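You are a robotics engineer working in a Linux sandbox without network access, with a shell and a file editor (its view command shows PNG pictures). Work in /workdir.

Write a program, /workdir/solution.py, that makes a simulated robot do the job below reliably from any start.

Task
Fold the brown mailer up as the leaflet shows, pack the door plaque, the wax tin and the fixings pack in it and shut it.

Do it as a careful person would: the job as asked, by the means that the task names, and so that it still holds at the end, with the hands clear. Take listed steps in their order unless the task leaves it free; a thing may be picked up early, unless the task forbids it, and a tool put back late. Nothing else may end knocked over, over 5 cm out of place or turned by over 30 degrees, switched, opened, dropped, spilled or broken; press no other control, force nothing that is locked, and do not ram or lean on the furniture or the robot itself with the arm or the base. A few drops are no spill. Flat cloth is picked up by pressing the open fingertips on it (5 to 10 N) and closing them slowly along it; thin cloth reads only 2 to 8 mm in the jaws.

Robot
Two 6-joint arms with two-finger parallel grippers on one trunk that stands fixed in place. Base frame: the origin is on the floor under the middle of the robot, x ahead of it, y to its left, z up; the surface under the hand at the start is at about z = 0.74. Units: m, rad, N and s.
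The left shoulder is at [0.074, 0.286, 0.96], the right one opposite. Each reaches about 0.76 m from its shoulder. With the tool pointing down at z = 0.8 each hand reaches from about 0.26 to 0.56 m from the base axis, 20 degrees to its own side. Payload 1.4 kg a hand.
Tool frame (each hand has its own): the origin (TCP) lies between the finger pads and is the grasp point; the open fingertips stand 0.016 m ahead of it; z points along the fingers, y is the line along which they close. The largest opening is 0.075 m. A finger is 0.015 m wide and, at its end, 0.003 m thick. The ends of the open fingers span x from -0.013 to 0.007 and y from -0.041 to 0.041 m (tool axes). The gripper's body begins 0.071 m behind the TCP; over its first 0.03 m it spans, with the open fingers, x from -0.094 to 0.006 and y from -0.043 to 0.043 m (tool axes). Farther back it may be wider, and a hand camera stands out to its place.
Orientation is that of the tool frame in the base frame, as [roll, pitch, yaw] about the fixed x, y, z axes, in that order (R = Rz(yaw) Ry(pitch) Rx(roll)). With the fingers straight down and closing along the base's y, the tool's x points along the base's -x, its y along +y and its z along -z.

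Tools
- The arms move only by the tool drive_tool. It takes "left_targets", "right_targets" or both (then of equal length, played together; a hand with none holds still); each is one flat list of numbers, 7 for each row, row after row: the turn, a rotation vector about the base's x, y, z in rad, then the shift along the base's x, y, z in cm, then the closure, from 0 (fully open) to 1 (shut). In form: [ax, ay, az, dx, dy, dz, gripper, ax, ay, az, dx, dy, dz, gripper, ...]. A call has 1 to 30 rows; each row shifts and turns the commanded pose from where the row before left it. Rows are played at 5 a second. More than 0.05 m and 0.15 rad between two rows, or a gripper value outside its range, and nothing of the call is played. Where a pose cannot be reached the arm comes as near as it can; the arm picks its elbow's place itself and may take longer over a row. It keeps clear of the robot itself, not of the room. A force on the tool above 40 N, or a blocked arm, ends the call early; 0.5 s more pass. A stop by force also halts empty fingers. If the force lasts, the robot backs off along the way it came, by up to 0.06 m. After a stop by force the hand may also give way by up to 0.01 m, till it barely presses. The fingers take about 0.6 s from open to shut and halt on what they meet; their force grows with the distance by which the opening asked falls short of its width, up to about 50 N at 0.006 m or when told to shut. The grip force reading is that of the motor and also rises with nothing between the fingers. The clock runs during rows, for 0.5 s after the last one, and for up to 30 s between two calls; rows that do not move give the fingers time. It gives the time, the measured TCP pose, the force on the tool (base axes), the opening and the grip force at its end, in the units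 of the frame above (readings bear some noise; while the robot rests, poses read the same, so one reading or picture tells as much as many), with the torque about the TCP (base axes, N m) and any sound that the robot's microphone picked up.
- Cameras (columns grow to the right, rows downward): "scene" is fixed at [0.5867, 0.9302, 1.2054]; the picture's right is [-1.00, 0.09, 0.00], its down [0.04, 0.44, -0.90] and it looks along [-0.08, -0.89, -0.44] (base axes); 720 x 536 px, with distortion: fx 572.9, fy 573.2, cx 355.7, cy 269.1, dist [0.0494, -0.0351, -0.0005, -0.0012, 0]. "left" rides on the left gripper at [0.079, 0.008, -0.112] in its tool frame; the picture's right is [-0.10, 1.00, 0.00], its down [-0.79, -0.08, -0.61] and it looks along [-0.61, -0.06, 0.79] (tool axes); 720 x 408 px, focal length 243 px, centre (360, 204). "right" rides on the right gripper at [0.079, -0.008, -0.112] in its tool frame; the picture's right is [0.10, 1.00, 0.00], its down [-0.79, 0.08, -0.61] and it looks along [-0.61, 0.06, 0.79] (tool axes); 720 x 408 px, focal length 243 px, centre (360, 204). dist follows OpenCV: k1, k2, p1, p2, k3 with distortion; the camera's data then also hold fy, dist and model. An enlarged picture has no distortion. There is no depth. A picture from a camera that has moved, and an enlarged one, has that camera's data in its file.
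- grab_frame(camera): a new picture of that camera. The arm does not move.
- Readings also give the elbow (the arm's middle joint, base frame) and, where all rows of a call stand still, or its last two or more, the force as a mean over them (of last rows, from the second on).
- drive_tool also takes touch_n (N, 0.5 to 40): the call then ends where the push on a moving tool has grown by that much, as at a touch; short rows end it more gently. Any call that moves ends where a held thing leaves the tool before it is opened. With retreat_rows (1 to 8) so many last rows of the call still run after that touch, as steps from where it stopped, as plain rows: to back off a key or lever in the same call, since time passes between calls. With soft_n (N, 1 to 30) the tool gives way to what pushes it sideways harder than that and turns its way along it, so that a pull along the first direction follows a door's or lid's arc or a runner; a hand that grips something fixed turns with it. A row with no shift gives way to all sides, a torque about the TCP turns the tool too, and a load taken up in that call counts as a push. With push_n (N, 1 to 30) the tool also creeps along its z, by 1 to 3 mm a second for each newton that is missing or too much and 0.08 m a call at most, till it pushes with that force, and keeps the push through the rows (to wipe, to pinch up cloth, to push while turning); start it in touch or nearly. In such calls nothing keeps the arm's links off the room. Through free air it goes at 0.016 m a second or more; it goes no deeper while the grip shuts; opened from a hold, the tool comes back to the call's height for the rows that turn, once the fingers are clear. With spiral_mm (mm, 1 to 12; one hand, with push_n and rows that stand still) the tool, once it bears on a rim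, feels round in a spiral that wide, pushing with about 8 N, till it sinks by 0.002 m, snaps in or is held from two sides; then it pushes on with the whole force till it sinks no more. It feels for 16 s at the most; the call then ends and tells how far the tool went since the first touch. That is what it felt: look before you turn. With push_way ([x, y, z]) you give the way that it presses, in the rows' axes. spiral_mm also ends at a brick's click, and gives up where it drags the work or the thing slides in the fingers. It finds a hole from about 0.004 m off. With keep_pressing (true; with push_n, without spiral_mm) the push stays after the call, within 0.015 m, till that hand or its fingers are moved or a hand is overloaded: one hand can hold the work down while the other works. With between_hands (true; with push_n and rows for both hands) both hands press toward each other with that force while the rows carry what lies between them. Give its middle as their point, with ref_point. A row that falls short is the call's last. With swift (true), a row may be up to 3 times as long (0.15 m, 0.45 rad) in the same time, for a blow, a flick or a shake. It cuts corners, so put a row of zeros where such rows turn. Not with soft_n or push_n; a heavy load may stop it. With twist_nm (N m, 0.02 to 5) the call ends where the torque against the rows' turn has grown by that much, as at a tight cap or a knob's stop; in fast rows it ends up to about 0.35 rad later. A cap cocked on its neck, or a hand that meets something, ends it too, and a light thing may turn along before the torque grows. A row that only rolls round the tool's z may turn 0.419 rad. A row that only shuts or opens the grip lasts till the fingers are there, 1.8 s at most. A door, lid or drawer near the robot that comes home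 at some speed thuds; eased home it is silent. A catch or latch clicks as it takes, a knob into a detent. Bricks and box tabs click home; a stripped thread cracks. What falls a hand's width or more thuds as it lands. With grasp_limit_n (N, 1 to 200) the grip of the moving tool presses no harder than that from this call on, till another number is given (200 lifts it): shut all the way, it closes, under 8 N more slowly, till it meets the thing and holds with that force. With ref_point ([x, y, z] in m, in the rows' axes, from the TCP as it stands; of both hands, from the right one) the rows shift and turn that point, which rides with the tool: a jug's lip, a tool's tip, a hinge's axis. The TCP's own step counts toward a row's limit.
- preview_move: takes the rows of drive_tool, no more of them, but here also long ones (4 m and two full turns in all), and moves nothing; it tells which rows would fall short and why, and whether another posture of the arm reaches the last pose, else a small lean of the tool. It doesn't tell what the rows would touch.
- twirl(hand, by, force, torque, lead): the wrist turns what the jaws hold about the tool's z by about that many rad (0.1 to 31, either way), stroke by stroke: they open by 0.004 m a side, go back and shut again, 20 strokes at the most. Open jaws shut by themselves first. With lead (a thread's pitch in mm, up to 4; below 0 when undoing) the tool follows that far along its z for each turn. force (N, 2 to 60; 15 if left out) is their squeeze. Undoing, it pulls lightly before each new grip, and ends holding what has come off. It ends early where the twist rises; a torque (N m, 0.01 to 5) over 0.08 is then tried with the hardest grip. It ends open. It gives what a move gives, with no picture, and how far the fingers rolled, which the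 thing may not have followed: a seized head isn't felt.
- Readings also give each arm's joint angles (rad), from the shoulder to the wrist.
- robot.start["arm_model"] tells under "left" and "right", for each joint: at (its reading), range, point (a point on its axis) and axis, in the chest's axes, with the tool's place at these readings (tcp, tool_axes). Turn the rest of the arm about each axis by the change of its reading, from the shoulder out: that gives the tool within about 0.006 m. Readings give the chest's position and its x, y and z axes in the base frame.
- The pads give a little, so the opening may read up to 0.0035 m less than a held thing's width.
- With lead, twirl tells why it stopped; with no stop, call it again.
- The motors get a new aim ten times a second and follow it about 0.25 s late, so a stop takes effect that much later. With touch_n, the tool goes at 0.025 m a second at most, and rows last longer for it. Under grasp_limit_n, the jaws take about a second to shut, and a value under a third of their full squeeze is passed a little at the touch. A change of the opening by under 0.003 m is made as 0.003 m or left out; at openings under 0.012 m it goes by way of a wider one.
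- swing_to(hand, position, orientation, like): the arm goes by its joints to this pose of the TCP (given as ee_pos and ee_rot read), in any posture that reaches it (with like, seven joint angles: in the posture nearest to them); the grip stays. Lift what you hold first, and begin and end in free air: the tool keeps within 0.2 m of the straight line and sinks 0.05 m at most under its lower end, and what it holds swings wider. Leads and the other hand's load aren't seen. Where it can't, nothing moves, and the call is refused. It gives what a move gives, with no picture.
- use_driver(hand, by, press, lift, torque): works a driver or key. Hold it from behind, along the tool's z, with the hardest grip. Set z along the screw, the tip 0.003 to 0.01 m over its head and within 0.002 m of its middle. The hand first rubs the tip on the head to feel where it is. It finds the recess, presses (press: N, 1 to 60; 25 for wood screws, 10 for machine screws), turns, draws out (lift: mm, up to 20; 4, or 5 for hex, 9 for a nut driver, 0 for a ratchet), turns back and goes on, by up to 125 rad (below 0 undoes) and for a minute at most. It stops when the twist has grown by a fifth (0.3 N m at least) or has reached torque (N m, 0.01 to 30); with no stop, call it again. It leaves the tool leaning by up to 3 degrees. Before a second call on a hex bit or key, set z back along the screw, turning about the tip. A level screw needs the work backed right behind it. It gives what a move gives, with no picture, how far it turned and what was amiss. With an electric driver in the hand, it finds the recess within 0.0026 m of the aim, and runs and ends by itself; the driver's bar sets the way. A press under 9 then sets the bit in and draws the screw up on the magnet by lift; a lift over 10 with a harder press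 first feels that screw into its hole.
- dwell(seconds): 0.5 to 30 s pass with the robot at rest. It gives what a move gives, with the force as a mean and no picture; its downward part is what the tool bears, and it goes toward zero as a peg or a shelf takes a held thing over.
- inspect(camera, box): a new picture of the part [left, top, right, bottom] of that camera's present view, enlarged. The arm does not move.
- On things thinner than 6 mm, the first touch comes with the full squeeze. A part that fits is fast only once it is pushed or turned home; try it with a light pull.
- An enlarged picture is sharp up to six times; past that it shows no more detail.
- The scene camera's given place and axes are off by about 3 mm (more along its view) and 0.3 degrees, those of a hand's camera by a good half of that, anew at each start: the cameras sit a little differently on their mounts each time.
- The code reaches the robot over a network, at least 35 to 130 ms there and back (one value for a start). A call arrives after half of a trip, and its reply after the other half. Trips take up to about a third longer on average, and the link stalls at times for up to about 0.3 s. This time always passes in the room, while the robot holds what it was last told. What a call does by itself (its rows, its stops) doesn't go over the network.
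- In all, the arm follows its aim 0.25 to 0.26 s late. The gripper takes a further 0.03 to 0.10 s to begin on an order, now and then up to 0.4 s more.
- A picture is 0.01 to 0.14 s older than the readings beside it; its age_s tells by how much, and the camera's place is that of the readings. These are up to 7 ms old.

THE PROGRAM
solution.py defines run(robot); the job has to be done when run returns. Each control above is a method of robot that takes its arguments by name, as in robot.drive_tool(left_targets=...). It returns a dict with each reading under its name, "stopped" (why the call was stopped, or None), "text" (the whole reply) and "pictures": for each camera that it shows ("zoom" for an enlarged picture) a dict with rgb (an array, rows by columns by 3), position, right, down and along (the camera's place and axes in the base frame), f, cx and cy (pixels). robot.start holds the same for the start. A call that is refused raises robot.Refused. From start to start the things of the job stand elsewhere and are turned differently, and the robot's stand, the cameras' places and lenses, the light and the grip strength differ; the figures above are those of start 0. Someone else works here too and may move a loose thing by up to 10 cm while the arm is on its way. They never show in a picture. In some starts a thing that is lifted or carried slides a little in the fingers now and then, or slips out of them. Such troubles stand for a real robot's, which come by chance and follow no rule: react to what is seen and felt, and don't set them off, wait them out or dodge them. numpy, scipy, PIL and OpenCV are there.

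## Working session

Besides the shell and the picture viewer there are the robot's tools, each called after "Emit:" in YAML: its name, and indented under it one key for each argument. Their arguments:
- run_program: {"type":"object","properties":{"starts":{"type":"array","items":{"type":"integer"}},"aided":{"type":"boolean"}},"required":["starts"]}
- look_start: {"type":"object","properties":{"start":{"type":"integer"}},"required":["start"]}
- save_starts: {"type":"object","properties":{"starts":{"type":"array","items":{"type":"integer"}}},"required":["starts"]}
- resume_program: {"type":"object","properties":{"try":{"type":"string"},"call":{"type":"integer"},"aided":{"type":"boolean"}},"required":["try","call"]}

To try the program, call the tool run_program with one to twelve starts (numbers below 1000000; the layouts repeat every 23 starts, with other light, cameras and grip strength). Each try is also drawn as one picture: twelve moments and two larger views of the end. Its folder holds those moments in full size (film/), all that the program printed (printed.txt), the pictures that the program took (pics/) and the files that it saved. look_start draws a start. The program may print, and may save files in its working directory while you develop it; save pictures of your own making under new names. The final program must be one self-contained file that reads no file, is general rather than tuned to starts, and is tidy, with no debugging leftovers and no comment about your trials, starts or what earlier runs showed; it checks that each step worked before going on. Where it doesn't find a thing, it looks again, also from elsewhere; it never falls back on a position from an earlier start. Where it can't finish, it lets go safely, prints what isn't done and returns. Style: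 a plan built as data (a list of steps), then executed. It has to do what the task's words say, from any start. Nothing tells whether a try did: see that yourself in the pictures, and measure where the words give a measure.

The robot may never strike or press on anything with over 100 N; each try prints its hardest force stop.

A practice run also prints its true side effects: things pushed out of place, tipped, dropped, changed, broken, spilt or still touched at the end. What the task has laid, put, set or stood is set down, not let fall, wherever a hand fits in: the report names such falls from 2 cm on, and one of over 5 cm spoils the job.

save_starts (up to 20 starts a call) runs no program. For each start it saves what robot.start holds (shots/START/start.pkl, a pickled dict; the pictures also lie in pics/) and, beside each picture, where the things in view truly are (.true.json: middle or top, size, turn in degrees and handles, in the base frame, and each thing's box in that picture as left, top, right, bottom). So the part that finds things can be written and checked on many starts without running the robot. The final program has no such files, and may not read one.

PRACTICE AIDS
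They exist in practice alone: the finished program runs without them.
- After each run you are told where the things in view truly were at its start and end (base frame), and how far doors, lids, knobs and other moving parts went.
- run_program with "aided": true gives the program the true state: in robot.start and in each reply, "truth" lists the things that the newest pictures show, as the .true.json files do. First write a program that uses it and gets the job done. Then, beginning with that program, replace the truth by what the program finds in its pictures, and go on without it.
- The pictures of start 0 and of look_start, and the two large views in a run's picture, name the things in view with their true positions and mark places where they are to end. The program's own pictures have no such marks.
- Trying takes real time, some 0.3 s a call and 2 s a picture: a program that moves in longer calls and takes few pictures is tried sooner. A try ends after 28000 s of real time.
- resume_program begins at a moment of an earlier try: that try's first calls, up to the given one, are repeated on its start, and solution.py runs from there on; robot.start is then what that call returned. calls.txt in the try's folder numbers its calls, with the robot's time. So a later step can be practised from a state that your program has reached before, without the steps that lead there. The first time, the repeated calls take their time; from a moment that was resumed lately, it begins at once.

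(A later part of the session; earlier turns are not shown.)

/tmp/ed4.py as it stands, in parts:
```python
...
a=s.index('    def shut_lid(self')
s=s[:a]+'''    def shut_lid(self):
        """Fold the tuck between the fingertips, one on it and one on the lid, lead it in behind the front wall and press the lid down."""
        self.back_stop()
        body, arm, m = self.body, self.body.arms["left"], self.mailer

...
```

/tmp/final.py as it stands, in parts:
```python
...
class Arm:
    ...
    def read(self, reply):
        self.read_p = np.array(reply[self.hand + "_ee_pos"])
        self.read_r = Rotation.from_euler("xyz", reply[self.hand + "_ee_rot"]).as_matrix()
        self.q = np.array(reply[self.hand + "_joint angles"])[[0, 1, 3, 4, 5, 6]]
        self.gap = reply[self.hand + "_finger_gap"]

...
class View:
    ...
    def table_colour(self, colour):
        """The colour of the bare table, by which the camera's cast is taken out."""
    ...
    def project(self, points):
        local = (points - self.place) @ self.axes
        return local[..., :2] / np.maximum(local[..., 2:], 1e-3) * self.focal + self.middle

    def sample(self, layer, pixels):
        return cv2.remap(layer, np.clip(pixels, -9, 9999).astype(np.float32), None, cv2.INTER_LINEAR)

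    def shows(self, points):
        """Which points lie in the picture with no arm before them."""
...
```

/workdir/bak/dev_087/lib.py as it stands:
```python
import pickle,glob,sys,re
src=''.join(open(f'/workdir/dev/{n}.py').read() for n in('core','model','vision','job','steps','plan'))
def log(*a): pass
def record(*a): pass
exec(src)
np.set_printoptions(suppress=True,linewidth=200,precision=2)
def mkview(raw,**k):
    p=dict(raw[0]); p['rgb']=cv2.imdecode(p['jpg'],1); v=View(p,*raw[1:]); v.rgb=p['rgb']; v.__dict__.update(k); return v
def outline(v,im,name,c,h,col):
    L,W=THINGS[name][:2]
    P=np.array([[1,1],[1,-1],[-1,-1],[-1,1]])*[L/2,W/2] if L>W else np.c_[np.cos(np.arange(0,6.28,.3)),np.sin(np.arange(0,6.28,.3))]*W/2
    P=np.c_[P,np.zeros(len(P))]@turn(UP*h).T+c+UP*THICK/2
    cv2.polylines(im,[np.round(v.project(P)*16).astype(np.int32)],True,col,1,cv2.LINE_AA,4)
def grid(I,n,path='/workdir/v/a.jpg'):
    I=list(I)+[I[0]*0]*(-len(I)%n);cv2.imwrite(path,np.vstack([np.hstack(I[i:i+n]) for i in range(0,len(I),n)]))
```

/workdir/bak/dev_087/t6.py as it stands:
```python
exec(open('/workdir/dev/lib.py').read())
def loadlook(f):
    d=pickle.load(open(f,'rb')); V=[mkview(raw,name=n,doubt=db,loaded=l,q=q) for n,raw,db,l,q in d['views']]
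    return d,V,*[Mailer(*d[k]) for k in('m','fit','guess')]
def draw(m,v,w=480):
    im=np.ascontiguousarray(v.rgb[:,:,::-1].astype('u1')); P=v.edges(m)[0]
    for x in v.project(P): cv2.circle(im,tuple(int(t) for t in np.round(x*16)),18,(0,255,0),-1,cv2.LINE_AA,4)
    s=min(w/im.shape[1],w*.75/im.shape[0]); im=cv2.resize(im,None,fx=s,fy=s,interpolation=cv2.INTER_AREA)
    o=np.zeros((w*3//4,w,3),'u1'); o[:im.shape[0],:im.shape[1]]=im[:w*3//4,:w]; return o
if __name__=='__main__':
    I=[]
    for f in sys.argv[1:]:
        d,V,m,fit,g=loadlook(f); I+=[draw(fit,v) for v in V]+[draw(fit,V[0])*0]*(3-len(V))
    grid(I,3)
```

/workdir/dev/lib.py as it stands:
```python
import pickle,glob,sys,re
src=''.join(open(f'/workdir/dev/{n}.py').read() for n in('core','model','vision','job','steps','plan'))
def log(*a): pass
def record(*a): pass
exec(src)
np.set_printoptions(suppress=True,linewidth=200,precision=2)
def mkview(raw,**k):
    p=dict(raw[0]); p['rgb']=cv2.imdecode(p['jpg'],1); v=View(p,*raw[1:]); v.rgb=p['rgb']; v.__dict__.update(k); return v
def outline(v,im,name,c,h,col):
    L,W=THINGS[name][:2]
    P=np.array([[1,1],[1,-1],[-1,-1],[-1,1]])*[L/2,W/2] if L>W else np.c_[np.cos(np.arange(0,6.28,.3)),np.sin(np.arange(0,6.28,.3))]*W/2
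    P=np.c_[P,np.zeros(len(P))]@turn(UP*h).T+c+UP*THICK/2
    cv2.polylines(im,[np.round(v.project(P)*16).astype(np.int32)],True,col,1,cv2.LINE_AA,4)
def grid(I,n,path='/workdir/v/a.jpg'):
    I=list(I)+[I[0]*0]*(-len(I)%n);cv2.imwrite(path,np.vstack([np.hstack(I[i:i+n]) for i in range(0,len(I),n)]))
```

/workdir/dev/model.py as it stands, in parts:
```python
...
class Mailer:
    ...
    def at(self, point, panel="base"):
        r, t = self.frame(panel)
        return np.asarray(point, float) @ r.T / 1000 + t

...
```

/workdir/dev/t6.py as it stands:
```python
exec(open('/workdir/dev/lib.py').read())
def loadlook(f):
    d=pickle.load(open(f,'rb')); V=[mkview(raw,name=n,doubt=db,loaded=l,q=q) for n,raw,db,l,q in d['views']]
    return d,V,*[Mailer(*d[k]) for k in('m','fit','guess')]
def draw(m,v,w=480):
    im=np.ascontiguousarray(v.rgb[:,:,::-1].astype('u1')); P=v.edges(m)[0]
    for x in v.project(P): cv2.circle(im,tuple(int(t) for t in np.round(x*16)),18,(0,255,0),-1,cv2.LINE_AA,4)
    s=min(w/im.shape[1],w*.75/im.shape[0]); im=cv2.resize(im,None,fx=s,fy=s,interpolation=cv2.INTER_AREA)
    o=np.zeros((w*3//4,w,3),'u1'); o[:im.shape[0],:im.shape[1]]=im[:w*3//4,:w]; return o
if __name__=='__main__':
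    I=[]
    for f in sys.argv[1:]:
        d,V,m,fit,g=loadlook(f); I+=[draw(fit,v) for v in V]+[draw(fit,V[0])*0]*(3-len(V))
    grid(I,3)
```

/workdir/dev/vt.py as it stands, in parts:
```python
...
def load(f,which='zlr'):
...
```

```bash
cd /workdir && cat > dev/t7.py <<'E'
exec(open('/workdir/dev/t6.py').read().split("if __name__")[0])
import os
# per start & camera: colour of table (outside the fitted mailer) and of card
for d in sorted(glob.glob('runs/092_*')+glob.glob('runs/086_*')):
    fs=sorted(glob.glob(d+'/look*.pkl'))[:22]; acc={}
    for f in fs:
        try: D,V,m,fit,g=loadlook(f)
        except Exception as e: continue
        for v in V:
            logs=np.log(cv2.GaussianBlur(v.rgb.astype(np.float32),(0,0),0.7)+8)
            col=np.dstack([logs[...,0]-logs[...,1],logs[...,2]-logs[...,1],logs.mean(2)])
            w=v.table_colour(col)
            P=np.array([fit.at([u,vv,2]) for u in range(-80,81,20) for vv in range(-50,51,20)]); P=P[v.shows(P)]
            c=np.median(v.sample(col,v.project(P)[None])[0],0) if len(P)>5 else np.full(3,np.nan)
            acc.setdefault(v.name,[]).append(np.r_[w,c])
    print(d[5:], ' | '.join(f"{k[0]} T{np.nanmedian(a,0)[:3]} sd{np.nanstd(a,0)[:2]} C{np.nanmedian(a,0)[3:5]}" for k,a in acc.items()))
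E
python3 dev/t7.py 2>&1 | tail -30
```

```text
086_start41 s T[ 0.13 -0.08  4.99] sd[0.03 0.02] C[ 0.32 -0.4 ] | l T[-0.01 -0.    5.05] sd[0.   0.01] C[ 0.17 -0.32] | r T[-0.06  0.02  4.88] sd[0. 0.] C[ 0.11 -0.27]
086_start42 s T[-0.02  0.    4.85] sd[0. 0.] C[ 0.17 -0.32] | l T[ 0.03 -0.03  4.86] sd[0.01 0.  ] C[ 0.21 -0.36] | r T[ 0.   -0.02  4.79] sd[0.01 0.01] C[ 0.17 -0.33]
086_start43 s T[-0.02  0.    4.85] sd[0. 0.] C[ 0.16 -0.31] | l T[-0.02 -0.    4.85] sd[0. 0.] C[ 0.17 -0.33] | r T[-0.04  0.01  4.6 ] sd[0. 0.] C[ 0.14 -0.3 ]
086_start44 s T[ 0.01 -0.01  5.15] sd[0. 0.] C[ 0.18 -0.31] | l T[ 0.01 -0.01  5.18] sd[0. 0.] C[ 0.18 -0.31] | r T[-0.01 -0.    5.09] sd[0. 0.] C[ 0.16 -0.29]
086_start45 s T[ 0.05 -0.07  4.83] sd[0. 0.] C[ 0.23 -0.38] | l T[ 0.04 -0.07  4.81] sd[0. 0.] C[ 0.22 -0.39] | r T[ 0.02 -0.04  4.78] sd[0.01 0.  ] C[ 0.19 -0.36]
086_start47 s T[-0.    0.    4.91] sd[0. 0.] C[ 0.17 -0.29] | l T[ 0.02 -0.01  4.9 ] sd[0. 0.] C[ 0.2  -0.33] | r T[-0.06  0.05  4.74] sd[0.   0.01] C[ 0.12 -0.24]
086_start48 s T[-0.01  0.    4.93] sd[0. 0.] C[ 0.17 -0.32] | l T[-0.02 -0.    4.89] sd[0. 0.] C[ 0.17 -0.32] | r T[ 0.03 -0.03  4.82] sd[0.01 0.  ] C[ 0.2  -0.34]
086_start52 s T[-0.   -0.07  4.99] sd[0. 0.] C[ 0.18 -0.38] | l T[ 0.03 -0.04  4.8 ] sd[0. 0.] C[ 0.2  -0.37] | r T[ 0.02 -0.07  4.83] sd[0. 0.] C[ 0.2  -0.39]
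086_start57 s T[ 0.01 -0.03  5.18] sd[0. 0.] C[ 0.19 -0.35] | l T[ 0.01 -0.03  4.89] sd[0. 0.] C[ 0.2  -0.35] | r T[-0.01 -0.04  4.72] sd[0. 0.] C[ 0.16 -0.36]
086_start58 s T[-0.01  0.    4.98] sd[0. 0.] C[ 0.17 -0.32] | l T[-0.01  0.03  5.11] sd[0.01 0.  ] C[ 0.17 -0.29] | r T[0.01 0.01 4.96] sd[0. 0.] C[ 0.19 -0.29]
086_start62 s T[-0.01 -0.02  4.88] sd[0. 0.] C[ 0.18 -0.34] | l T[ 0.03 -0.05  4.93] sd[0.01 0.  ] C[ 0.21 -0.36] | r T[ 0.01 -0.04  4.62] sd[0.   0.01] C[ 0.18 -0.34]
086_start63 s T[ 0.02 -0.01  5.11] sd[0. 0.] C[ 0.2  -0.32] | l T[-0.02 -0.01  4.93] sd[0. 0.] C[ 0.16 -0.33] | r T[ 0.03 -0.04  5.02] sd[0. 0.] C[ 0.21 -0.34]
092_start100 s T[ 0.02 -0.04  4.98] sd[0. 0.] C[ 0.19 -0.36] | l T[-0.05 -0.02  5.  ] sd[0. 0.] C[ 0.13 -0.33] | r T[ 0.02 -0.01  4.79] sd[0. 0.] C[ 0.19 -0.31]
092_start101 s T[ 0.01 -0.03  5.  ] sd[0. 0.] C[ 0.18 -0.33] | l T[ 0.08 -0.04  4.96] sd[0.01 0.01] C[ 0.25 -0.35] | r T[ 0.02 -0.03  4.87] sd[0.01 0.01] C[ 0.18 -0.32]
092_start102 s T[-0.01 -0.02  4.84] sd[0. 0.] C[ 0.17 -0.33] | l T[ 0.   -0.03  4.9 ] sd[0. 0.] C[ 0.18 -0.34] | r T[ 0.   -0.04  4.83] sd[0. 0.] C[ 0.18 -0.35]
092_start103 s T[ 0.04 -0.03  5.03] sd[0. 0.] C[ 0.21 -0.35] | l T[ 0.02 -0.03  4.89] sd[0. 0.] C[ 0.2  -0.34] | r T[ 0.03 -0.03  4.95] sd[0. 0.] C[ 0.21 -0.34]
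092_start104 s T[ 0.01 -0.03  5.  ] sd[0. 0.] C[ 0.19 -0.33] | l T[ 0.03 -0.03  5.01] sd[0. 0.] C[ 0.21 -0.35] | r T[ 0.05 -0.06  4.94] sd[0. 0.] C[ 0.22 -0.36]
092_start108 s T[ 0.04 -0.06  4.81] sd[0. 0.] C[ 0.21 -0.38] | l T[ 0.04 -0.07  4.92] sd[0. 0.] C[ 0.21 -0.39] | r T[ 0.04 -0.08  4.77] sd[0. 0.] C[ 0.21 -0.39]
092_start110 s T[ 0.03 -0.04  4.93] sd[0. 0.] C[ 0.21 -0.36] | l T[-0.02 -0.    4.73] sd[0. 0.] C[ 0.17 -0.32] | r T[ 0.03 -0.04  4.78] sd[0. 0.] C[ 0.19 -0.36]
092_start113 s T[ 0.01 -0.01  4.99] sd[0. 0.] C[ 0.19 -0.33] | l T[-0.02  0.    4.86] sd[0. 0.] C[ 0.16 -0.31] | r T[-0.02  0.    4.7 ] sd[0.01 0.  ] C[ 0.16 -0.29]
092_start114 s T[-0.04  0.01  4.94] sd[0. 0.] C[ 0.14 -0.3 ] | l T[ 0.   -0.    4.86] sd[0. 0.] C[ 0.19 -0.32] | r T[-0.01 -0.    4.88] sd[0. 0.] C[ 0.17 -0.32]
092_start116 s T[-0.01 -0.01  4.88] sd[0. 0.] C[ 0.17 -0.33] | l T[-0.27 -0.07  4.96] sd[0. 0.] C[-0.27 -0.07]
092_start121 s T[-0.01 -0.    4.93] sd[0. 0.] C[ 0.17 -0.32] | l T[-0.03  0.01  4.92] sd[0. 0.] C[ 0.15 -0.31] | r T[-0.03  0.01  4.8 ] sd[0. 0.] C[ 0.15 -0.3 ]
092_start122 s T[ 0.05 -0.06  4.9 ] sd[0. 0.] C[ 0.24 -0.38] | l T[ 0.06 -0.07  4.8 ] sd[0. 0.] C[ 0.25 -0.4 ] | r T[ 0.03 -0.04  4.66] sd[0. 0.] C[ 0.2  -0.35]
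```

```bash
cd /workdir && cat dev/aid.py | head -120; ls shots/3 shots/3/pics; sed -n 1,60p dev/core.py
```

```text
import pickle, time, os, sys, glob
LOG=open('log.txt','w')
def log(*a): print(*[np.round(x,1) if isinstance(x,np.ndarray) else x for x in a],file=LOG,flush=True)
np.set_printoptions(suppress=True,linewidth=200)
def I(v): return str(np.round(v).astype(int).tolist()).replace(' ','')
def record(*a): pass
class Spy:
    def __init__(s,robot): s.r=robot; s.start=robot.start; s.Refused=robot.Refused; s.T={}; s.n=0; s.k=0; s.pics={}; s.note(robot.start)
    def note(s,r):
        s.fresh=set()
        for t in r.get('truth',[]): s.T[t['name'].replace('brown mailer ','')]=t; s.fresh.add(t['name'].replace('brown mailer ',''))
    def __getattr__(s,name):
        def f(**kw):
            s.n+=1
            try: r=getattr(s.r,name)(**kw)
            except s.Refused as e: log(f'   !#{s.n} REFUSED',name,str(e)[:200]); raise
            s.note(r)
            if name in('drive_tool','swing_to','dwell'):
                txt=' '.join(l for l in r['text'].split('\n') if not l.startswith(('left_','right_','chest','clock')) and 'joints allow' not in l)
                if txt: log(f'   !#{s.n}',txt[:210])
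            return r
        return f
def freeze(o):
    if type(o).__module__=='<run_path>' and hasattr(o,'__dict__'): return ('@',type(o).__name__,{k:freeze(v) for k,v in o.__dict__.items() if k not in('robot',) and not(type(o).__name__=='Eyes' and k=='body')})
    if type(o) is dict: return {k:freeze(v) for k,v in o.items() if k not in('pictures','truth')}
    if type(o) is list: return [freeze(v) for v in o]
    return o
def thaw(o):
    if type(o) is tuple and len(o)==3 and type(o[0]) is str and o[0]=='@':
        c=globals()[o[1]]; x=c.__new__(c); x.__dict__.update({k:thaw(v) for k,v in o[2].items()}); return x
    if type(o) is dict: return {k:thaw(v) for k,v in o.items()}
    if type(o) is list: return [thaw(v) for v in o]
    return o
SHORT={'front wall':'front','back wall':'back','lid':'lid'}
def pname(n):
    for p in PANELS:
        if p!='base' and all(w in n.split() for w in p.split()) and len(n.split())<=len(p.split())+1 and (p not in('front','back','lid') or n in SHORT): return p
def truth(j):
    s=j.body.robot
    if 'brown mailer' not in s.T: return j.mailer
    t=s.T['brown mailer']; ang=dict.fromkeys(PANELS,0.)
    for n in s.T:
        if 'now' in s.T[n] and pname(n): ang[pname(n)]=s.T[n]['now']
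    yaw=t['yaw']
    if {'right outer wall','left outer wall'}<=s.fresh:
        d=np.array(s.T['right outer wall']['pivot'])-s.T['left outer wall']['pivot']; yaw=np.degrees(np.arctan2(d[1],d[0]))
    return Mailer(t['centre'],yaw,ang)
def abbr(p): return ''.join(w[0] for w in p.split()).upper() if ' ' in p else p
def _note(j,tag,*hands):
    b=j.body; s=b.robot; m=truth(j); B=m.axes; out=[f"#{s.n} t{b.reply['clock']:.0f} {tag}"]; fr={pname(n) for n in s.fresh} if s.T else set(PANELS)
    for h in hands:
        a=b.arms[h]; p=a.pose()[0]
        out+=[h[0].upper()+I(B.T@(p-m.centre)*1000),'e'+I(B.T@(p-a.pose(a.aim)[0])*1000),'F'+I(B.T@a.felt)]+([f"gap{a.gap*1000:.1f}/{b.reply[h+'_grasp_force']:.0f}N"] if a.gap>.001 else [])
    t=s.T.get('brown mailer',{'tilt':0})
    log(*out,'|',' '.join(f"{abbr(p)}={v:.0f}" for p,v in m.angles.items() if abs(v)>.7 and p in fr and not abs(v-j.known.get(p,999))<2.5),f"| {m.centre[0]*1000:.0f},{m.centre[1]*1000:.0f},{m.yaw:.1f}",f"tilt{t['tilt']}" if t['tilt'] else '',f'MISS {b.worst*1000:.0f}' if getattr(b,'worst',0)>.004 else ''); b.worst=0
    if tag in('over','down','grasp','free') and any(x.load for x in b.arms.values()) or tag=='free' and j.packed and j.known.get('left wing')==0:
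        for n in THINGS:
            if n in s.T and (n in j.packed or any(x.load and x.busy[1]==n for x in b.arms.values())): t=s.T[n]; log('     ',n,'' if n in s.fresh else '?',I(B.T@(np.array(t['centre'])-m.centre)*1000),round(t['yaw']-m.yaw),'tilt',t['tilt'])
def jpg(rgb): return cv2.imencode('.jpg',rgb,[1,95,cv2.IMWRITE_JPEG_SAMPLING_FACTOR,cv2.IMWRITE_JPEG_SAMPLING_FACTOR_444])[1]
_vi=View.__init__
def _view(v,picture,*a): _vi(v,picture,*a); v.raw=(dict(f=picture['f'],cx=picture['cx'],cy=picture['cy'],jpg=jpg(picture['rgb'])),*a)
View.__init__=_view
def _saw(j,fit,guess,views,worked):
    s=j.body.robot; m=truth(j) or fit.m; e=fit.m; fr={pname(n) for n in s.fresh}
    log(f"   see#{s.n} {fit.overall:.2f}",' '.join(f'{v.name[0]}{a:.0f}/{t:.0f}' for v,(a,t) in zip(views,fit.sight)),' '.join(f"{abbr(p)}={e.angles[p]:.0f}~{fit.support[p]:.2f}" for p in worked),'err',I((e.centre-m.centre)[:2]*1000),f'{e.yaw-m.yaw:.1f}',' '.join(f"{abbr(p)}{e.angles[p]-a:+.0f}" for p,a in m.angles.items() if abs(e.angles[p]-a)>3 and p in fr and p not in j.known))
    T=lambda m:(m.centre,m.yaw,m.angles)
    pickle.dump(dict(views=[(v.name,v.raw,v.doubt,v.loaded,v.q) for v in views],m=T(m),fit=T(e),guess=T(guess),known=j.known,worked=worked),open(f'look{s.n:04d}.pkl','wb'))
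def _found(j,name,score,c,heading):
    s=j.body.robot; t=s.T.get(name); log(f'   thing#{s.n}',name,f'{score:.2f}',I(c*1000),*(['err',I((c-t['centre'])*1000),round((np.degrees(heading)-t['yaw']+90)%180-90)] if t else []))
    v=sys._getframe(1).f_locals['view']; pickle.dump(dict(raw=v.raw,T=s.T,name=name),open(f'find{s.n:04d}.pkl','wb'))
def _passed(j,step):
    s=j.body.robot; j.next=[p.name for p in PLAN].index(step.name)+1; pickle.dump((freeze(j),s.T,s.n),open(f'state{s.n}.pkl','wb')); log('SAVED',s.n)
    if 'measure' in step.name: log('cal',I(j.eyes.error*1000))
Hands.note=_note; Hands.saw=_saw; Hands.found=_found; Hands.passed=_passed
def resume(robot):
    for f in sorted(glob.glob('/workdir/runs/*/state*.pkl'),reverse=True)[:2500]:
        try: d,T,n=pickle.load(open(f,'rb')); r=d[2]['body'][2]['reply']
        except Exception: continue
        if abs(r['clock']-robot.start['clock'])<6 and np.allclose(r['left_ee_pos']+r['right_ee_pos'],robot.start['left_ee_pos']+robot.start['right_ee_pos'],atol=.003) and 'eyes' in d[2]:
            j=thaw(d); s=j.body.robot=Spy(robot); s.T={**T,**s.T}; s.n=n; j.eyes.body=j.body; log('FROM',f[14:]); return j
    log('NOT FOUND',robot.start['clock'])
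def begin(robot):
    if robot.start['clock']>1: return resume(robot)
    j=Job(Spy(robot)); j.body.reply=robot.start; j.next=0; return j
def zoom(j,name,P=(0,0,60),size=.42):
    s=j.body.robot; c=j.eyes.scene; d=j.mailer.at(P)-c['position']; z=d@c['along']; x=d@c['right']/z*c['f']+c['cx']; y=d@c['down']/z*c['f']+c['cy']; w=size/z*c['f']/2
    p=s.inspect(camera='scene',box=[int(max(0,x-w)),int(max(0,y-w*.75)),int(min(720,x+w)),int(min(536,y+w*.75))])['pictures']['zoom']
    s.k+=1; im=p['rgb'][:,:,::-1].copy(); cv2.putText(im,f'{s.n} {name}',(5,25),0,.8,(0,0,255),2); cv2.imwrite(f'z{s.k:02d}.jpg',im)
shots/3:
pics
start.pkl

shots/3/pics:
000_left.json
000_left.png
000_left.true.json
000_right.json
000_right.png
000_right.true.json
000_scene.json
000_scene.png
000_scene.true.json
import copy
import re
from collections import namedtuple
from contextlib import suppress
from types import SimpleNamespace

import cv2
import numpy as np
from scipy.linalg import block_diag
from scipy.spatial.distance import cdist
from scipy.spatial.transform import Rotation

HANDS = ("left", "right")
TABLE = 0.74
UP = np.array([0.0, 0.0, 1.0])
OPEN = 0.075
TIP = np.array([-0.002, 0.0, 0.016])
STIFFNESS = np.array([80.0, 80.0, 80.0, 10.0, 10.0, 10.0])
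FRICTION = np.array([0.0045, 0.007, 0.007, 0.009, 0.012, 0.0105])
FRICTION_PER_NM = np.array([0.001, 0.0013, 0.0013, 0.008, 0.008, 0.008])
FLEX = np.array([0.0, 0.0005, 0.001, 0.007, 0.007, 0.0])
LEVERS = np.array([0.55, 0.55, 0.45, 0.27, 0.21, 0.1])
HAND_BALLS = ([(x, y, -92, 15) for x in (-80, -55, -30, -5) for y in (-28, 0, 28)] +
              [(-42, 0, -h, 30) for h in (125, 155, 190)] + [(x, 0, -139, 8) for x in (5, 25, 45, 65)] + [(90, 0, -139, 18)])
# Blocks that the arms keep clear of, each as its middle, axes and half sizes: the robot's stand and shoulders;
# the table, the side where the things lie and the side where the leaflet stands.
ROBOT = [((0, 0, 0.83), np.eye(3), (0.172, 0.425, 0.043))] + [((0.074, y, 0.9), np.eye(3), (0.055, 0.055, 0.08)) for y in (0.286, -0.286)]
FURNITURE = [((0.4, 0, TABLE - 0.5), np.eye(3), (1, 1, 0.515)), ((0.42, -0.3, TABLE), np.eye(3), (0.22, 0.31, 0.033)),
             ((0.9, 0.3, 0.9), np.eye(3), (0.2, 0.4, 0.3)), ROBOT[0]]


class Trouble(Exception):
    """A step could not be done."""


def turn(vector):
    angle = np.sqrt(vector[0] ** 2 + vector[1] ** 2 + vector[2] ** 2)
    if angle < 1e-12:
        return np.eye(3)
    x, y, z = vector[0] / angle, vector[1] / angle, vector[2] / angle
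    k = np.array([[0, -z, y], [z, 0, -x], [-y, x, 0]])
    return np.eye(3) + np.sin(angle) * k + (1 - np.cos(angle)) * k @ k


def turn_of(matrix):
    return Rotation.from_matrix(matrix).as_rotvec()


def unit(vector):
    vector = np.asarray(vector, float)
    return vector / np.linalg.norm(vector)


def cross(a, b):
    return np.stack([a[..., 1] * b[..., 2] - a[..., 2] * b[..., 1],
                     a[..., 2] * b[..., 0] - a[..., 0] * b[..., 2],
                     a[..., 0] * b[..., 1] - a[..., 1] * b[..., 0]], -1)


def frame(z, x):
```

Emit:
save_starts:
  starts: [116,200,201,202,203,204,205,206,207,208,209,210,211,212,213,214,215,216,217,218]

```text
shots/116: start.pkl, pics/000_scene.true.json, pics/000_right.true.json, pics/000_left.true.json
shots/200: start.pkl, pics/000_scene.true.json, pics/000_right.true.json, pics/000_left.true.json
shots/201: start.pkl, pics/000_scene.true.json, pics/000_right.true.json, pics/000_left.true.json
shots/202: start.pkl, pics/000_scene.true.json, pics/000_right.true.json, pics/000_left.true.json
shots/203: start.pkl, pics/000_scene.true.json, pics/000_right.true.json, pics/000_left.true.json
shots/204: start.pkl, pics/000_scene.true.json, pics/000_right.true.json, pics/000_left.true.json
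shots/205: start.pkl, pics/000_scene.true.json, pics/000_right.true.json, pics/000_left.true.json
shots/206: start.pkl, pics/000_scene.true.json, pics/000_right.true.json, pics/000_left.true.json
shots/207: start.pkl, pics/000_scene.true.json, pics/000_right.true.json, pics/000_left.true.json
shots/208: start.pkl, pics/000_scene.true.json, pics/000_right.true.json, pics/000_left.true.json
shots/209: start.pkl, pics/000_scene.true.json, pics/000_right.true.json, pics/000_left.true.json
shots/210: start.pkl, pics/000_scene.true.json, pics/000_right.true.json, pics/000_left.true.json
shots/211: start.pkl, pics/000_scene.true.json, pics/000_right.true.json, pics/000_left.true.json
shots/212: start.pkl, pics/000_scene.true.json, pics/000_right.true.json, pics/000_left.true.json
shots/213: start.pkl, pics/000_scene.true.json, pics/000_right.true.json, pics/000_left.true.json
shots/214: start.pkl, pics/000_scene.true.json, pics/000_right.true.json, pics/000_left.true.json
shots/215: start.pkl, pics/000_scene.true.json, pics/000_right.true.json, pics/000_left.true.json
shots/216: start.pkl, pics/000_scene.true.json, pics/000_right.true.json, pics/000_left.true.json
shots/217: start.pkl, pics/000_scene.true.json, pics/000_right.true.json, pics/000_left.true.json
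shots/218: start.pkl, pics/000_scene.true.json, pics/000_right.true.json, pics/000_left.true.json
```

Emit:
save_starts:
  starts: [219,220,221,222,223,224,225,226,227,228,229,230,231,232,233,234,235,236,237,238]

```text
shots/219: start.pkl, pics/000_scene.true.json, pics/000_right.true.json, pics/000_left.true.json
shots/220: start.pkl, pics/000_scene.true.json, pics/000_right.true.json, pics/000_left.true.json
shots/221: start.pkl, pics/000_scene.true.json, pics/000_right.true.json, pics/000_left.true.json
shots/222: start.pkl, pics/000_scene.true.json, pics/000_right.true.json, pics/000_left.true.json
shots/223: start.pkl, pics/000_scene.true.json, pics/000_right.true.json, pics/000_left.true.json
shots/224: start.pkl, pics/000_scene.true.json, pics/000_right.true.json, pics/000_left.true.json
shots/225: start.pkl, pics/000_scene.true.json, pics/000_right.true.json, pics/000_left.true.json
shots/226: start.pkl, pics/000_scene.true.json, pics/000_right.true.json, pics/000_left.true.json
shots/227: start.pkl, pics/000_scene.true.json, pics/000_right.true.json, pics/000_left.true.json
shots/228: start.pkl, pics/000_scene.true.json, pics/000_right.true.json, pics/000_left.true.json
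shots/229: start.pkl, pics/000_scene.true.json, pics/000_right.true.json, pics/000_left.true.json
shots/230: start.pkl, pics/000_scene.true.json, pics/000_right.true.json, pics/000_left.true.json
shots/231: start.pkl, pics/000_scene.true.json, pics/000_right.true.json, pics/000_left.true.json
shots/232: start.pkl, pics/000_scene.true.json, pics/000_right.true.json, pics/000_left.true.json
shots/233: start.pkl, pics/000_scene.true.json, pics/000_right.true.json, pics/000_left.true.json
shots/234: start.pkl, pics/000_scene.true.json, pics/000_right.true.json, pics/000_left.true.json
shots/235: start.pkl, pics/000_scene.true.json, pics/000_right.true.json, pics/000_left.true.json
shots/236: start.pkl, pics/000_scene.true.json, pics/000_right.true.json, pics/000_left.true.json
shots/237: start.pkl, pics/000_scene.true.json, pics/000_right.true.json, pics/000_left.true.json
shots/238: start.pkl, pics/000_scene.true.json, pics/000_right.true.json, pics/000_left.true.json
```

Emit:
save_starts:
  starts: [239,240,241,242,243,244,245,246,247,248,249,250,251,252,253,254,255,256,257,258]

```text
shots/239: start.pkl, pics/000_scene.true.json, pics/000_right.true.json, pics/000_left.true.json
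shots/240: start.pkl, pics/000_scene.true.json, pics/000_right.true.json, pics/000_left.true.json
shots/241: start.pkl, pics/000_scene.true.json, pics/000_right.true.json, pics/000_left.true.json
shots/242: start.pkl, pics/000_scene.true.json, pics/000_right.true.json, pics/000_left.true.json
shots/243: start.pkl, pics/000_scene.true.json, pics/000_right.true.json, pics/000_left.true.json
shots/244: start.pkl, pics/000_scene.true.json, pics/000_right.true.json, pics/000_left.true.json
shots/245: start.pkl, pics/000_scene.true.json, pics/000_right.true.json, pics/000_left.true.json
shots/246: start.pkl, pics/000_scene.true.json, pics/000_right.true.json, pics/000_left.true.json
shots/247: start.pkl, pics/000_scene.true.json, pics/000_right.true.json, pics/000_left.true.json
shots/248: start.pkl, pics/000_scene.true.json, pics/000_right.true.json, pics/000_left.true.json
shots/249: start.pkl, pics/000_scene.true.json, pics/000_right.true.json, pics/000_left.true.json
shots/250: start.pkl, pics/000_scene.true.json, pics/000_right.true.json, pics/000_left.true.json
shots/251: start.pkl, pics/000_scene.true.json, pics/000_right.true.json, pics/000_left.true.json
shots/252: start.pkl, pics/000_scene.true.json, pics/000_right.true.json, pics/000_left.true.json
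shots/253: start.pkl, pics/000_scene.true.json, pics/000_right.true.json, pics/000_left.true.json
shots/254: start.pkl, pics/000_scene.true.json, pics/000_right.true.json, pics/000_left.true.json
shots/255: start.pkl, pics/000_scene.true.json, pics/000_right.true.json, pics/000_left.true.json
shots/256: start.pkl, pics/000_scene.true.json, pics/000_right.true.json, pics/000_left.true.json
shots/257: start.pkl, pics/000_scene.true.json, pics/000_right.true.json, pics/000_left.true.json
shots/258: start.pkl, pics/000_scene.true.json, pics/000_right.true.json, pics/000_left.true.json
```

```bash
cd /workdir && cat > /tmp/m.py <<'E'
import cv2,numpy as np,glob
S=[116]+list(range(200,259))
I=[]
for s in S:
    row=[cv2.resize(cv2.imread(f'/workdir/shots/{s}/pics/000_{c}.png'),(96,64),interpolation=cv2.INTER_AREA) for c in('scene','left','right')]
    r=np.hstack(row); cv2.putText(r,str(s),(2,12),0,.45,(0,0,255),1); I.append(r)
cv2.imwrite('/workdir/v/a.jpg',np.vstack([np.hstack(I[i:i+5]) for i in range(0,60,5)]))
E
python3 /tmp/m.py
```

```text
(no output)
```

View /workdir/v/a.jpg

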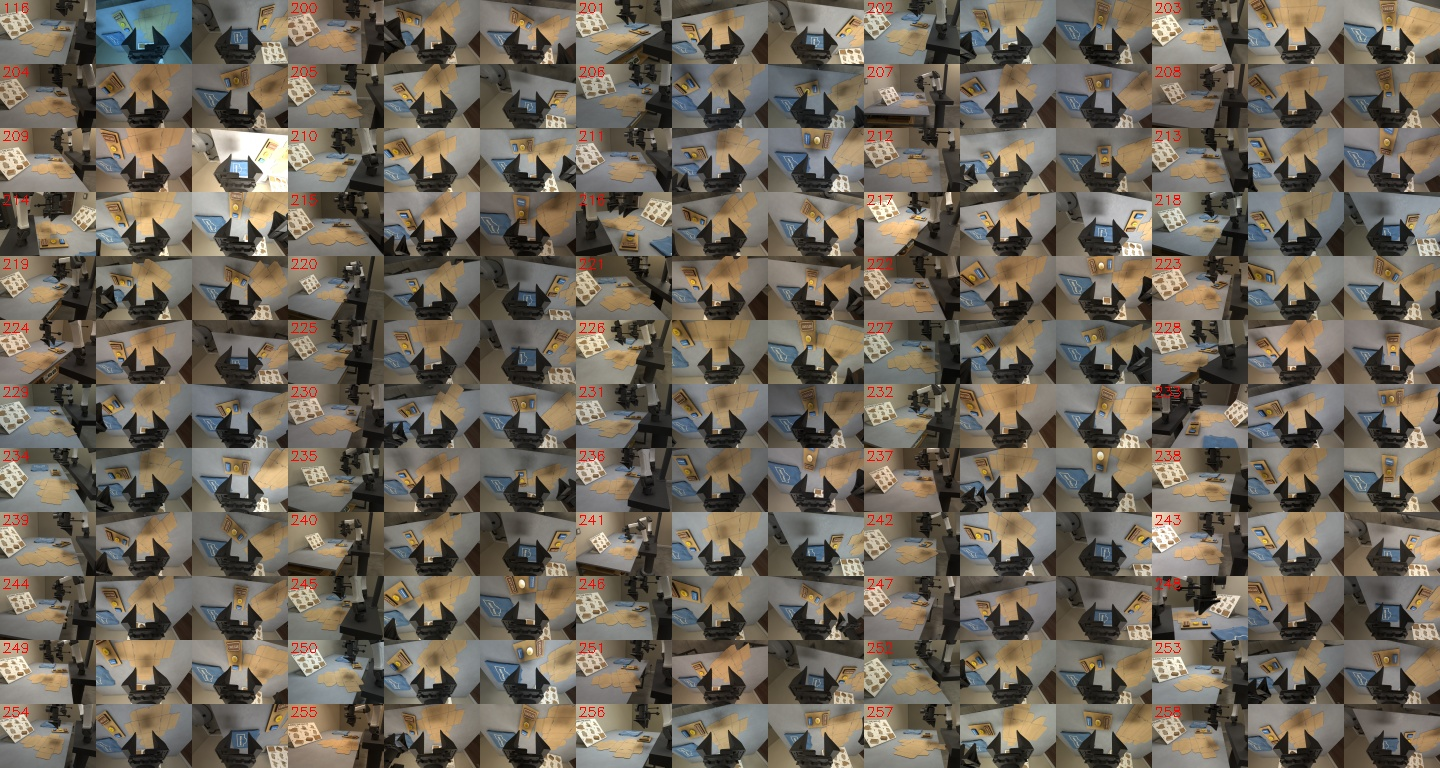

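```bash
cd /workdir && cat > /tmp/m.py <<'E'
import json,glob,numpy as np,os
for s in [116]+list(range(200,259))+list(range(23)):
    j=json.load(open(f'/workdir/shots/{s}/pics/000_scene.json'))
    p=np.array(j['position'])
    if p[1]<0.75 or p[1]>1.15 or p[0]<0.3 or p[0]>0.8 or p[2]>1.35 or p[2]<1.1: print(s,s%23,np.round(p,2),np.round(j['along'],2),round(j['f']))
print('runs')
for d in sorted(glob.glob('/workdir/runs/08[2-9]_*')+glob.glob('/workdir/runs/09*_*')):
    f=sorted(glob.glob(d+'/pics/*scene.json')+glob.glob(d+'/pics/*zoom*.json'))
    if f:
        j=json.load(open(f[0])); print(d[14:],np.round(j['position'],2),end='; ')
E
python3 /tmp/m.py; python3 - <<'E'
import cv2,numpy as np
I=[cv2.resize(cv2.imread(f'/workdir/shots/{s}/pics/000_{c}.png'),(480,340),interpolation=cv2.INTER_AREA) for s,c in((214,'scene'),(216,'scene'),(233,'scene'),(248,'scene'),(207,'scene'),(241,'scene'),(209,'right'),(217,'right'),(220,'scene'))]
cv2.imwrite('/workdir/v/a.jpg',np.vstack([np.hstack(I[i:i+3]) for i in range(0,9,3)]))
E
```

```text
116 1 [0.17 0.96 1.15] [ 0.32 -0.86 -0.39] 618
200 16 [0.27 1.   1.2 ] [ 0.25 -0.88 -0.41] 617
201 17 [-0.04  0.86  1.08] [ 0.61 -0.73 -0.3 ] 671
202 18 [0.1  0.96 1.28] [ 0.28 -0.82 -0.5 ] 663
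206 22 [-0.01  0.98  1.16] [ 0.53 -0.74 -0.41] 602
207 0 [0.35 1.7  1.21] [ 0.1  -0.97 -0.22] 722
208 1 [0.13 1.4  1.16] [ 0.26 -0.93 -0.25] 722
210 3 [0.06 0.86 1.12] [ 0.38 -0.87 -0.3 ] 657
212 5 [0.27 0.85 1.15] [ 0.24 -0.89 -0.38] 634
214 7 [ 0.14 -0.77  1.23] [ 0.18  0.89 -0.42] 597
215 8 [0.41 0.94 1.07] [ 0.06 -0.97 -0.25] 659
216 9 [ 0.06 -0.88  1.22] [ 0.34  0.84 -0.43] 722
217 10 [-0.05  0.79  1.27] [ 0.47 -0.71 -0.52] 564
218 11 [0.   1.3  1.24] [ 0.4  -0.86 -0.33] 722
219 12 [-0.11  1.21  1.4 ] [ 0.44 -0.79 -0.44] 722
220 13 [-0.1   1.49  1.57] [ 0.34 -0.83 -0.44] 722
223 16 [0.21 0.95 1.29] [ 0.33 -0.8  -0.5 ] 614
224 17 [-0.04  0.84  1.18] [ 0.55 -0.73 -0.41] 573
225 18 [-0.06  1.23  1.23] [ 0.34 -0.88 -0.33] 722
226 19 [0.05 0.99 1.25] [ 0.35 -0.81 -0.47] 536
227 20 [0.25 0.9  1.16] [ 0.24 -0.89 -0.39] 601
228 21 [-0.09  0.74  1.11] [ 0.6  -0.73 -0.33] 626
230 0 [0.18 0.91 1.15] [ 0.35 -0.86 -0.38] 561
231 1 [0.03 1.01 1.07] [ 0.39 -0.89 -0.25] 640
232 2 [-0.11  1.31  1.32] [ 0.42 -0.83 -0.36] 722
233 3 [ 0.51 -0.87  1.3 ] [-0.14  0.86 -0.49] 542
235 5 [-0.05  1.11  1.14] [ 0.45 -0.86 -0.24] 722
236 6 [0.04 0.82 1.21] [ 0.33 -0.84 -0.44] 604
237 7 [0.32 1.28 1.33] [ 0.13 -0.92 -0.38] 722
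238 8 [0.14 0.9  1.06] [ 0.38 -0.89 -0.26] 674
239 9 [0.32 0.92 1.08] [ 0.16 -0.95 -0.26] 722
240 10 [-0.02  1.63  1.33] [ 0.31 -0.9  -0.29] 722
241 11 [0.01 1.64 1.55] [ 0.27 -0.86 -0.43] 722
242 12 [0.27 0.98 1.08] [ 0.3  -0.91 -0.29] 562
243 13 [0.26 0.92 1.15] [ 0.27 -0.88 -0.39] 580
244 14 [0.17 1.23 1.23] [ 0.27 -0.91 -0.31] 722
245 15 [0.04 0.82 1.19] [ 0.33 -0.84 -0.43] 597
246 16 [0.27 1.03 1.1 ] [ 0.25 -0.92 -0.29] 625
247 17 [0.22 0.96 1.2 ] [ 0.32 -0.83 -0.46] 582
248 18 [ 0.15 -0.89  1.09] [ 0.28  0.94 -0.21] 722
249 19 [0.24 1.08 1.15] [ 0.21 -0.91 -0.35] 566
250 20 [0.16 0.85 1.24] [ 0.38 -0.78 -0.5 ] 568
251 21 [0.18 0.86 1.19] [ 0.35 -0.83 -0.44] 592
253 0 [0.2  0.93 1.07] [ 0.34 -0.9  -0.27] 571
254 1 [0.19 0.95 1.22] [ 0.3  -0.83 -0.47] 577
255 2 [0.15 1.09 1.08] [ 0.36 -0.9  -0.26] 571
256 3 [0.09 0.88 1.07] [ 0.41 -0.88 -0.24] 722
257 4 [0.28 0.95 1.07] [ 0.23 -0.94 -0.26] 645
1 1 [0.09 0.94 1.16] [ 0.35 -0.85 -0.4 ] 577
2 2 [-0.02  1.    1.14] [ 0.48 -0.81 -0.34] 533
3 3 [ 0.22 -1.27  1.12] [ 0.15  0.97 -0.19] 722
4 4 [0.29 0.9  1.25] [ 0.21 -0.85 -0.48] 631
6 6 [0.05 0.86 1.09] [ 0.34 -0.9  -0.28] 618
7 7 [ 0.14 -0.81  1.05] [ 0.18  0.96 -0.2 ] 600
8 8 [0.16 0.9  1.08] [ 0.36 -0.89 -0.28] 670
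9 9 [ 0.32 -0.99  1.05] [ 0.03  0.98 -0.21] 564
11 11 [0.06 0.95 1.2 ] [ 0.48 -0.75 -0.45] 560
12 12 [-0.02  1.19  1.34] [ 0.44 -0.8  -0.4 ] 722
13 13 [0.3  0.99 1.11] [ 0.23 -0.93 -0.3 ] 632
14 14 [0.22 0.87 1.23] [ 0.29 -0.83 -0.47] 644
15 15 [0.19 0.83 1.27] [ 0.2  -0.84 -0.51] 552
16 16 [0.29 0.99 1.23] [ 0.2  -0.88 -0.43] 595
17 17 [-0.16  0.75  1.15] [ 0.66 -0.65 -0.36] 596
18 18 [-0.09  0.82  1.23] [ 0.46 -0.74 -0.49] 581
19 19 [-0.02  1.34  1.32] [ 0.36 -0.85 -0.37] 722
20 20 [0.36 0.93 1.09] [ 0.12 -0.95 -0.29] 594
21 21 [0.21 1.19 1.38] [ 0.24 -0.86 -0.44] 722
22 22 [0.08 1.38 1.25] [ 0.33 -0.88 -0.35] 722
runs
082_start23 [0.32 0.92 1.23]; 082_start26 [ 0.26 -0.89  1.23]; 082_start30 [ 0.16 -0.8   1.15]; 082_start31 [0.18 0.91 1.07]; 082_start36 [0.02 0.89 1.09]; 082_start40 [0.21 0.99 1.1 ]; 083_start23 [0.32 0.92 1.23]; 083_start26 [ 0.26 -0.89  1.23]; 084_start24 [0.11 1.24 1.42]; 084_start25 [0.27 1.02 1.27]; 084_start27 [0.45 0.94 1.16]; 084_start28 [0.29 0.84 1.19]; 084_start29 [0.09 0.87 1.12]; 084_start30 [ 0.16 -0.8   1.15]; 084_start31 [0.18 0.91 1.07]; 084_start32 [0.18 0.85 1.24]; 084_start33 [0.4  0.99 1.1 ]; 084_start34 [0.09 0.94 1.25]; 085_start0 [0.59 0.93 1.21]; 086_start41 [-0.03  0.96  1.15]; 086_start42 [0.47 1.06 1.22]; 086_start43 [ 0.22 -0.85  1.14]; 086_start44 [0.16 0.89 1.19]; 086_start45 [-0.44  1.58  1.3 ]; 086_start47 [ 0.15 -0.86  1.09]; 086_start48 [0.58 1.1  1.12]; 086_start52 [ 0.18 -0.91  1.05]; 086_start57 [0.33 1.04 1.09]; 086_start58 [-0.06  0.77  1.28]; 086_start62 [0.36 1.01 1.2 ]; 086_start63 [-0.18  0.74  1.09]; 087_start46 [0.3  0.91 1.24]; 087_start53 [0.16 0.94 1.15]; 087_start59 [0.07 0.86 1.14]; 087_start60 [0.2  0.91 1.05]; 087_start61 [0.04 0.81 1.22]; 087_start65 [0.4  1.09 1.14]; 087_start66 [0.28 1.25 1.25];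 087_start71 [0.41 1.12 1.1 ]; 087_start72 [ 0.22 -0.9   1.16]; 087_start73 [0.38 1.29 1.22]; 087_start74 [0.26 0.87 1.05]; 087_start86 [-0.23  1.58  1.31]; 088_start59 [0.07 0.86 1.14]; 089_start59 [0.07 0.86 1.14]; 090_start59 [0.07 0.86 1.14]; 091_start59 [0.07 0.86 1.14]; 092_start100 [0.41 0.89 1.24]; 092_start101 [0.21 0.9  1.1 ]; 092_start102 [0.15 0.99 1.05]; 092_start103 [0.04 1.34 1.16]; 092_start104 [-0.02  1.23  1.23]; 092_start108 [-0.04  1.3   1.18]; 092_start110 [0.04 0.92 1.09]; 092_start113 [0.25 0.9  1.24]; 092_start114 [0.26 1.38 1.39]; 092_start116 [0.17 0.96 1.15]; 092_start121 [ 0.15 -0.88  1.15]; 092_start122 [0.39 0.94 1.23]; 
```

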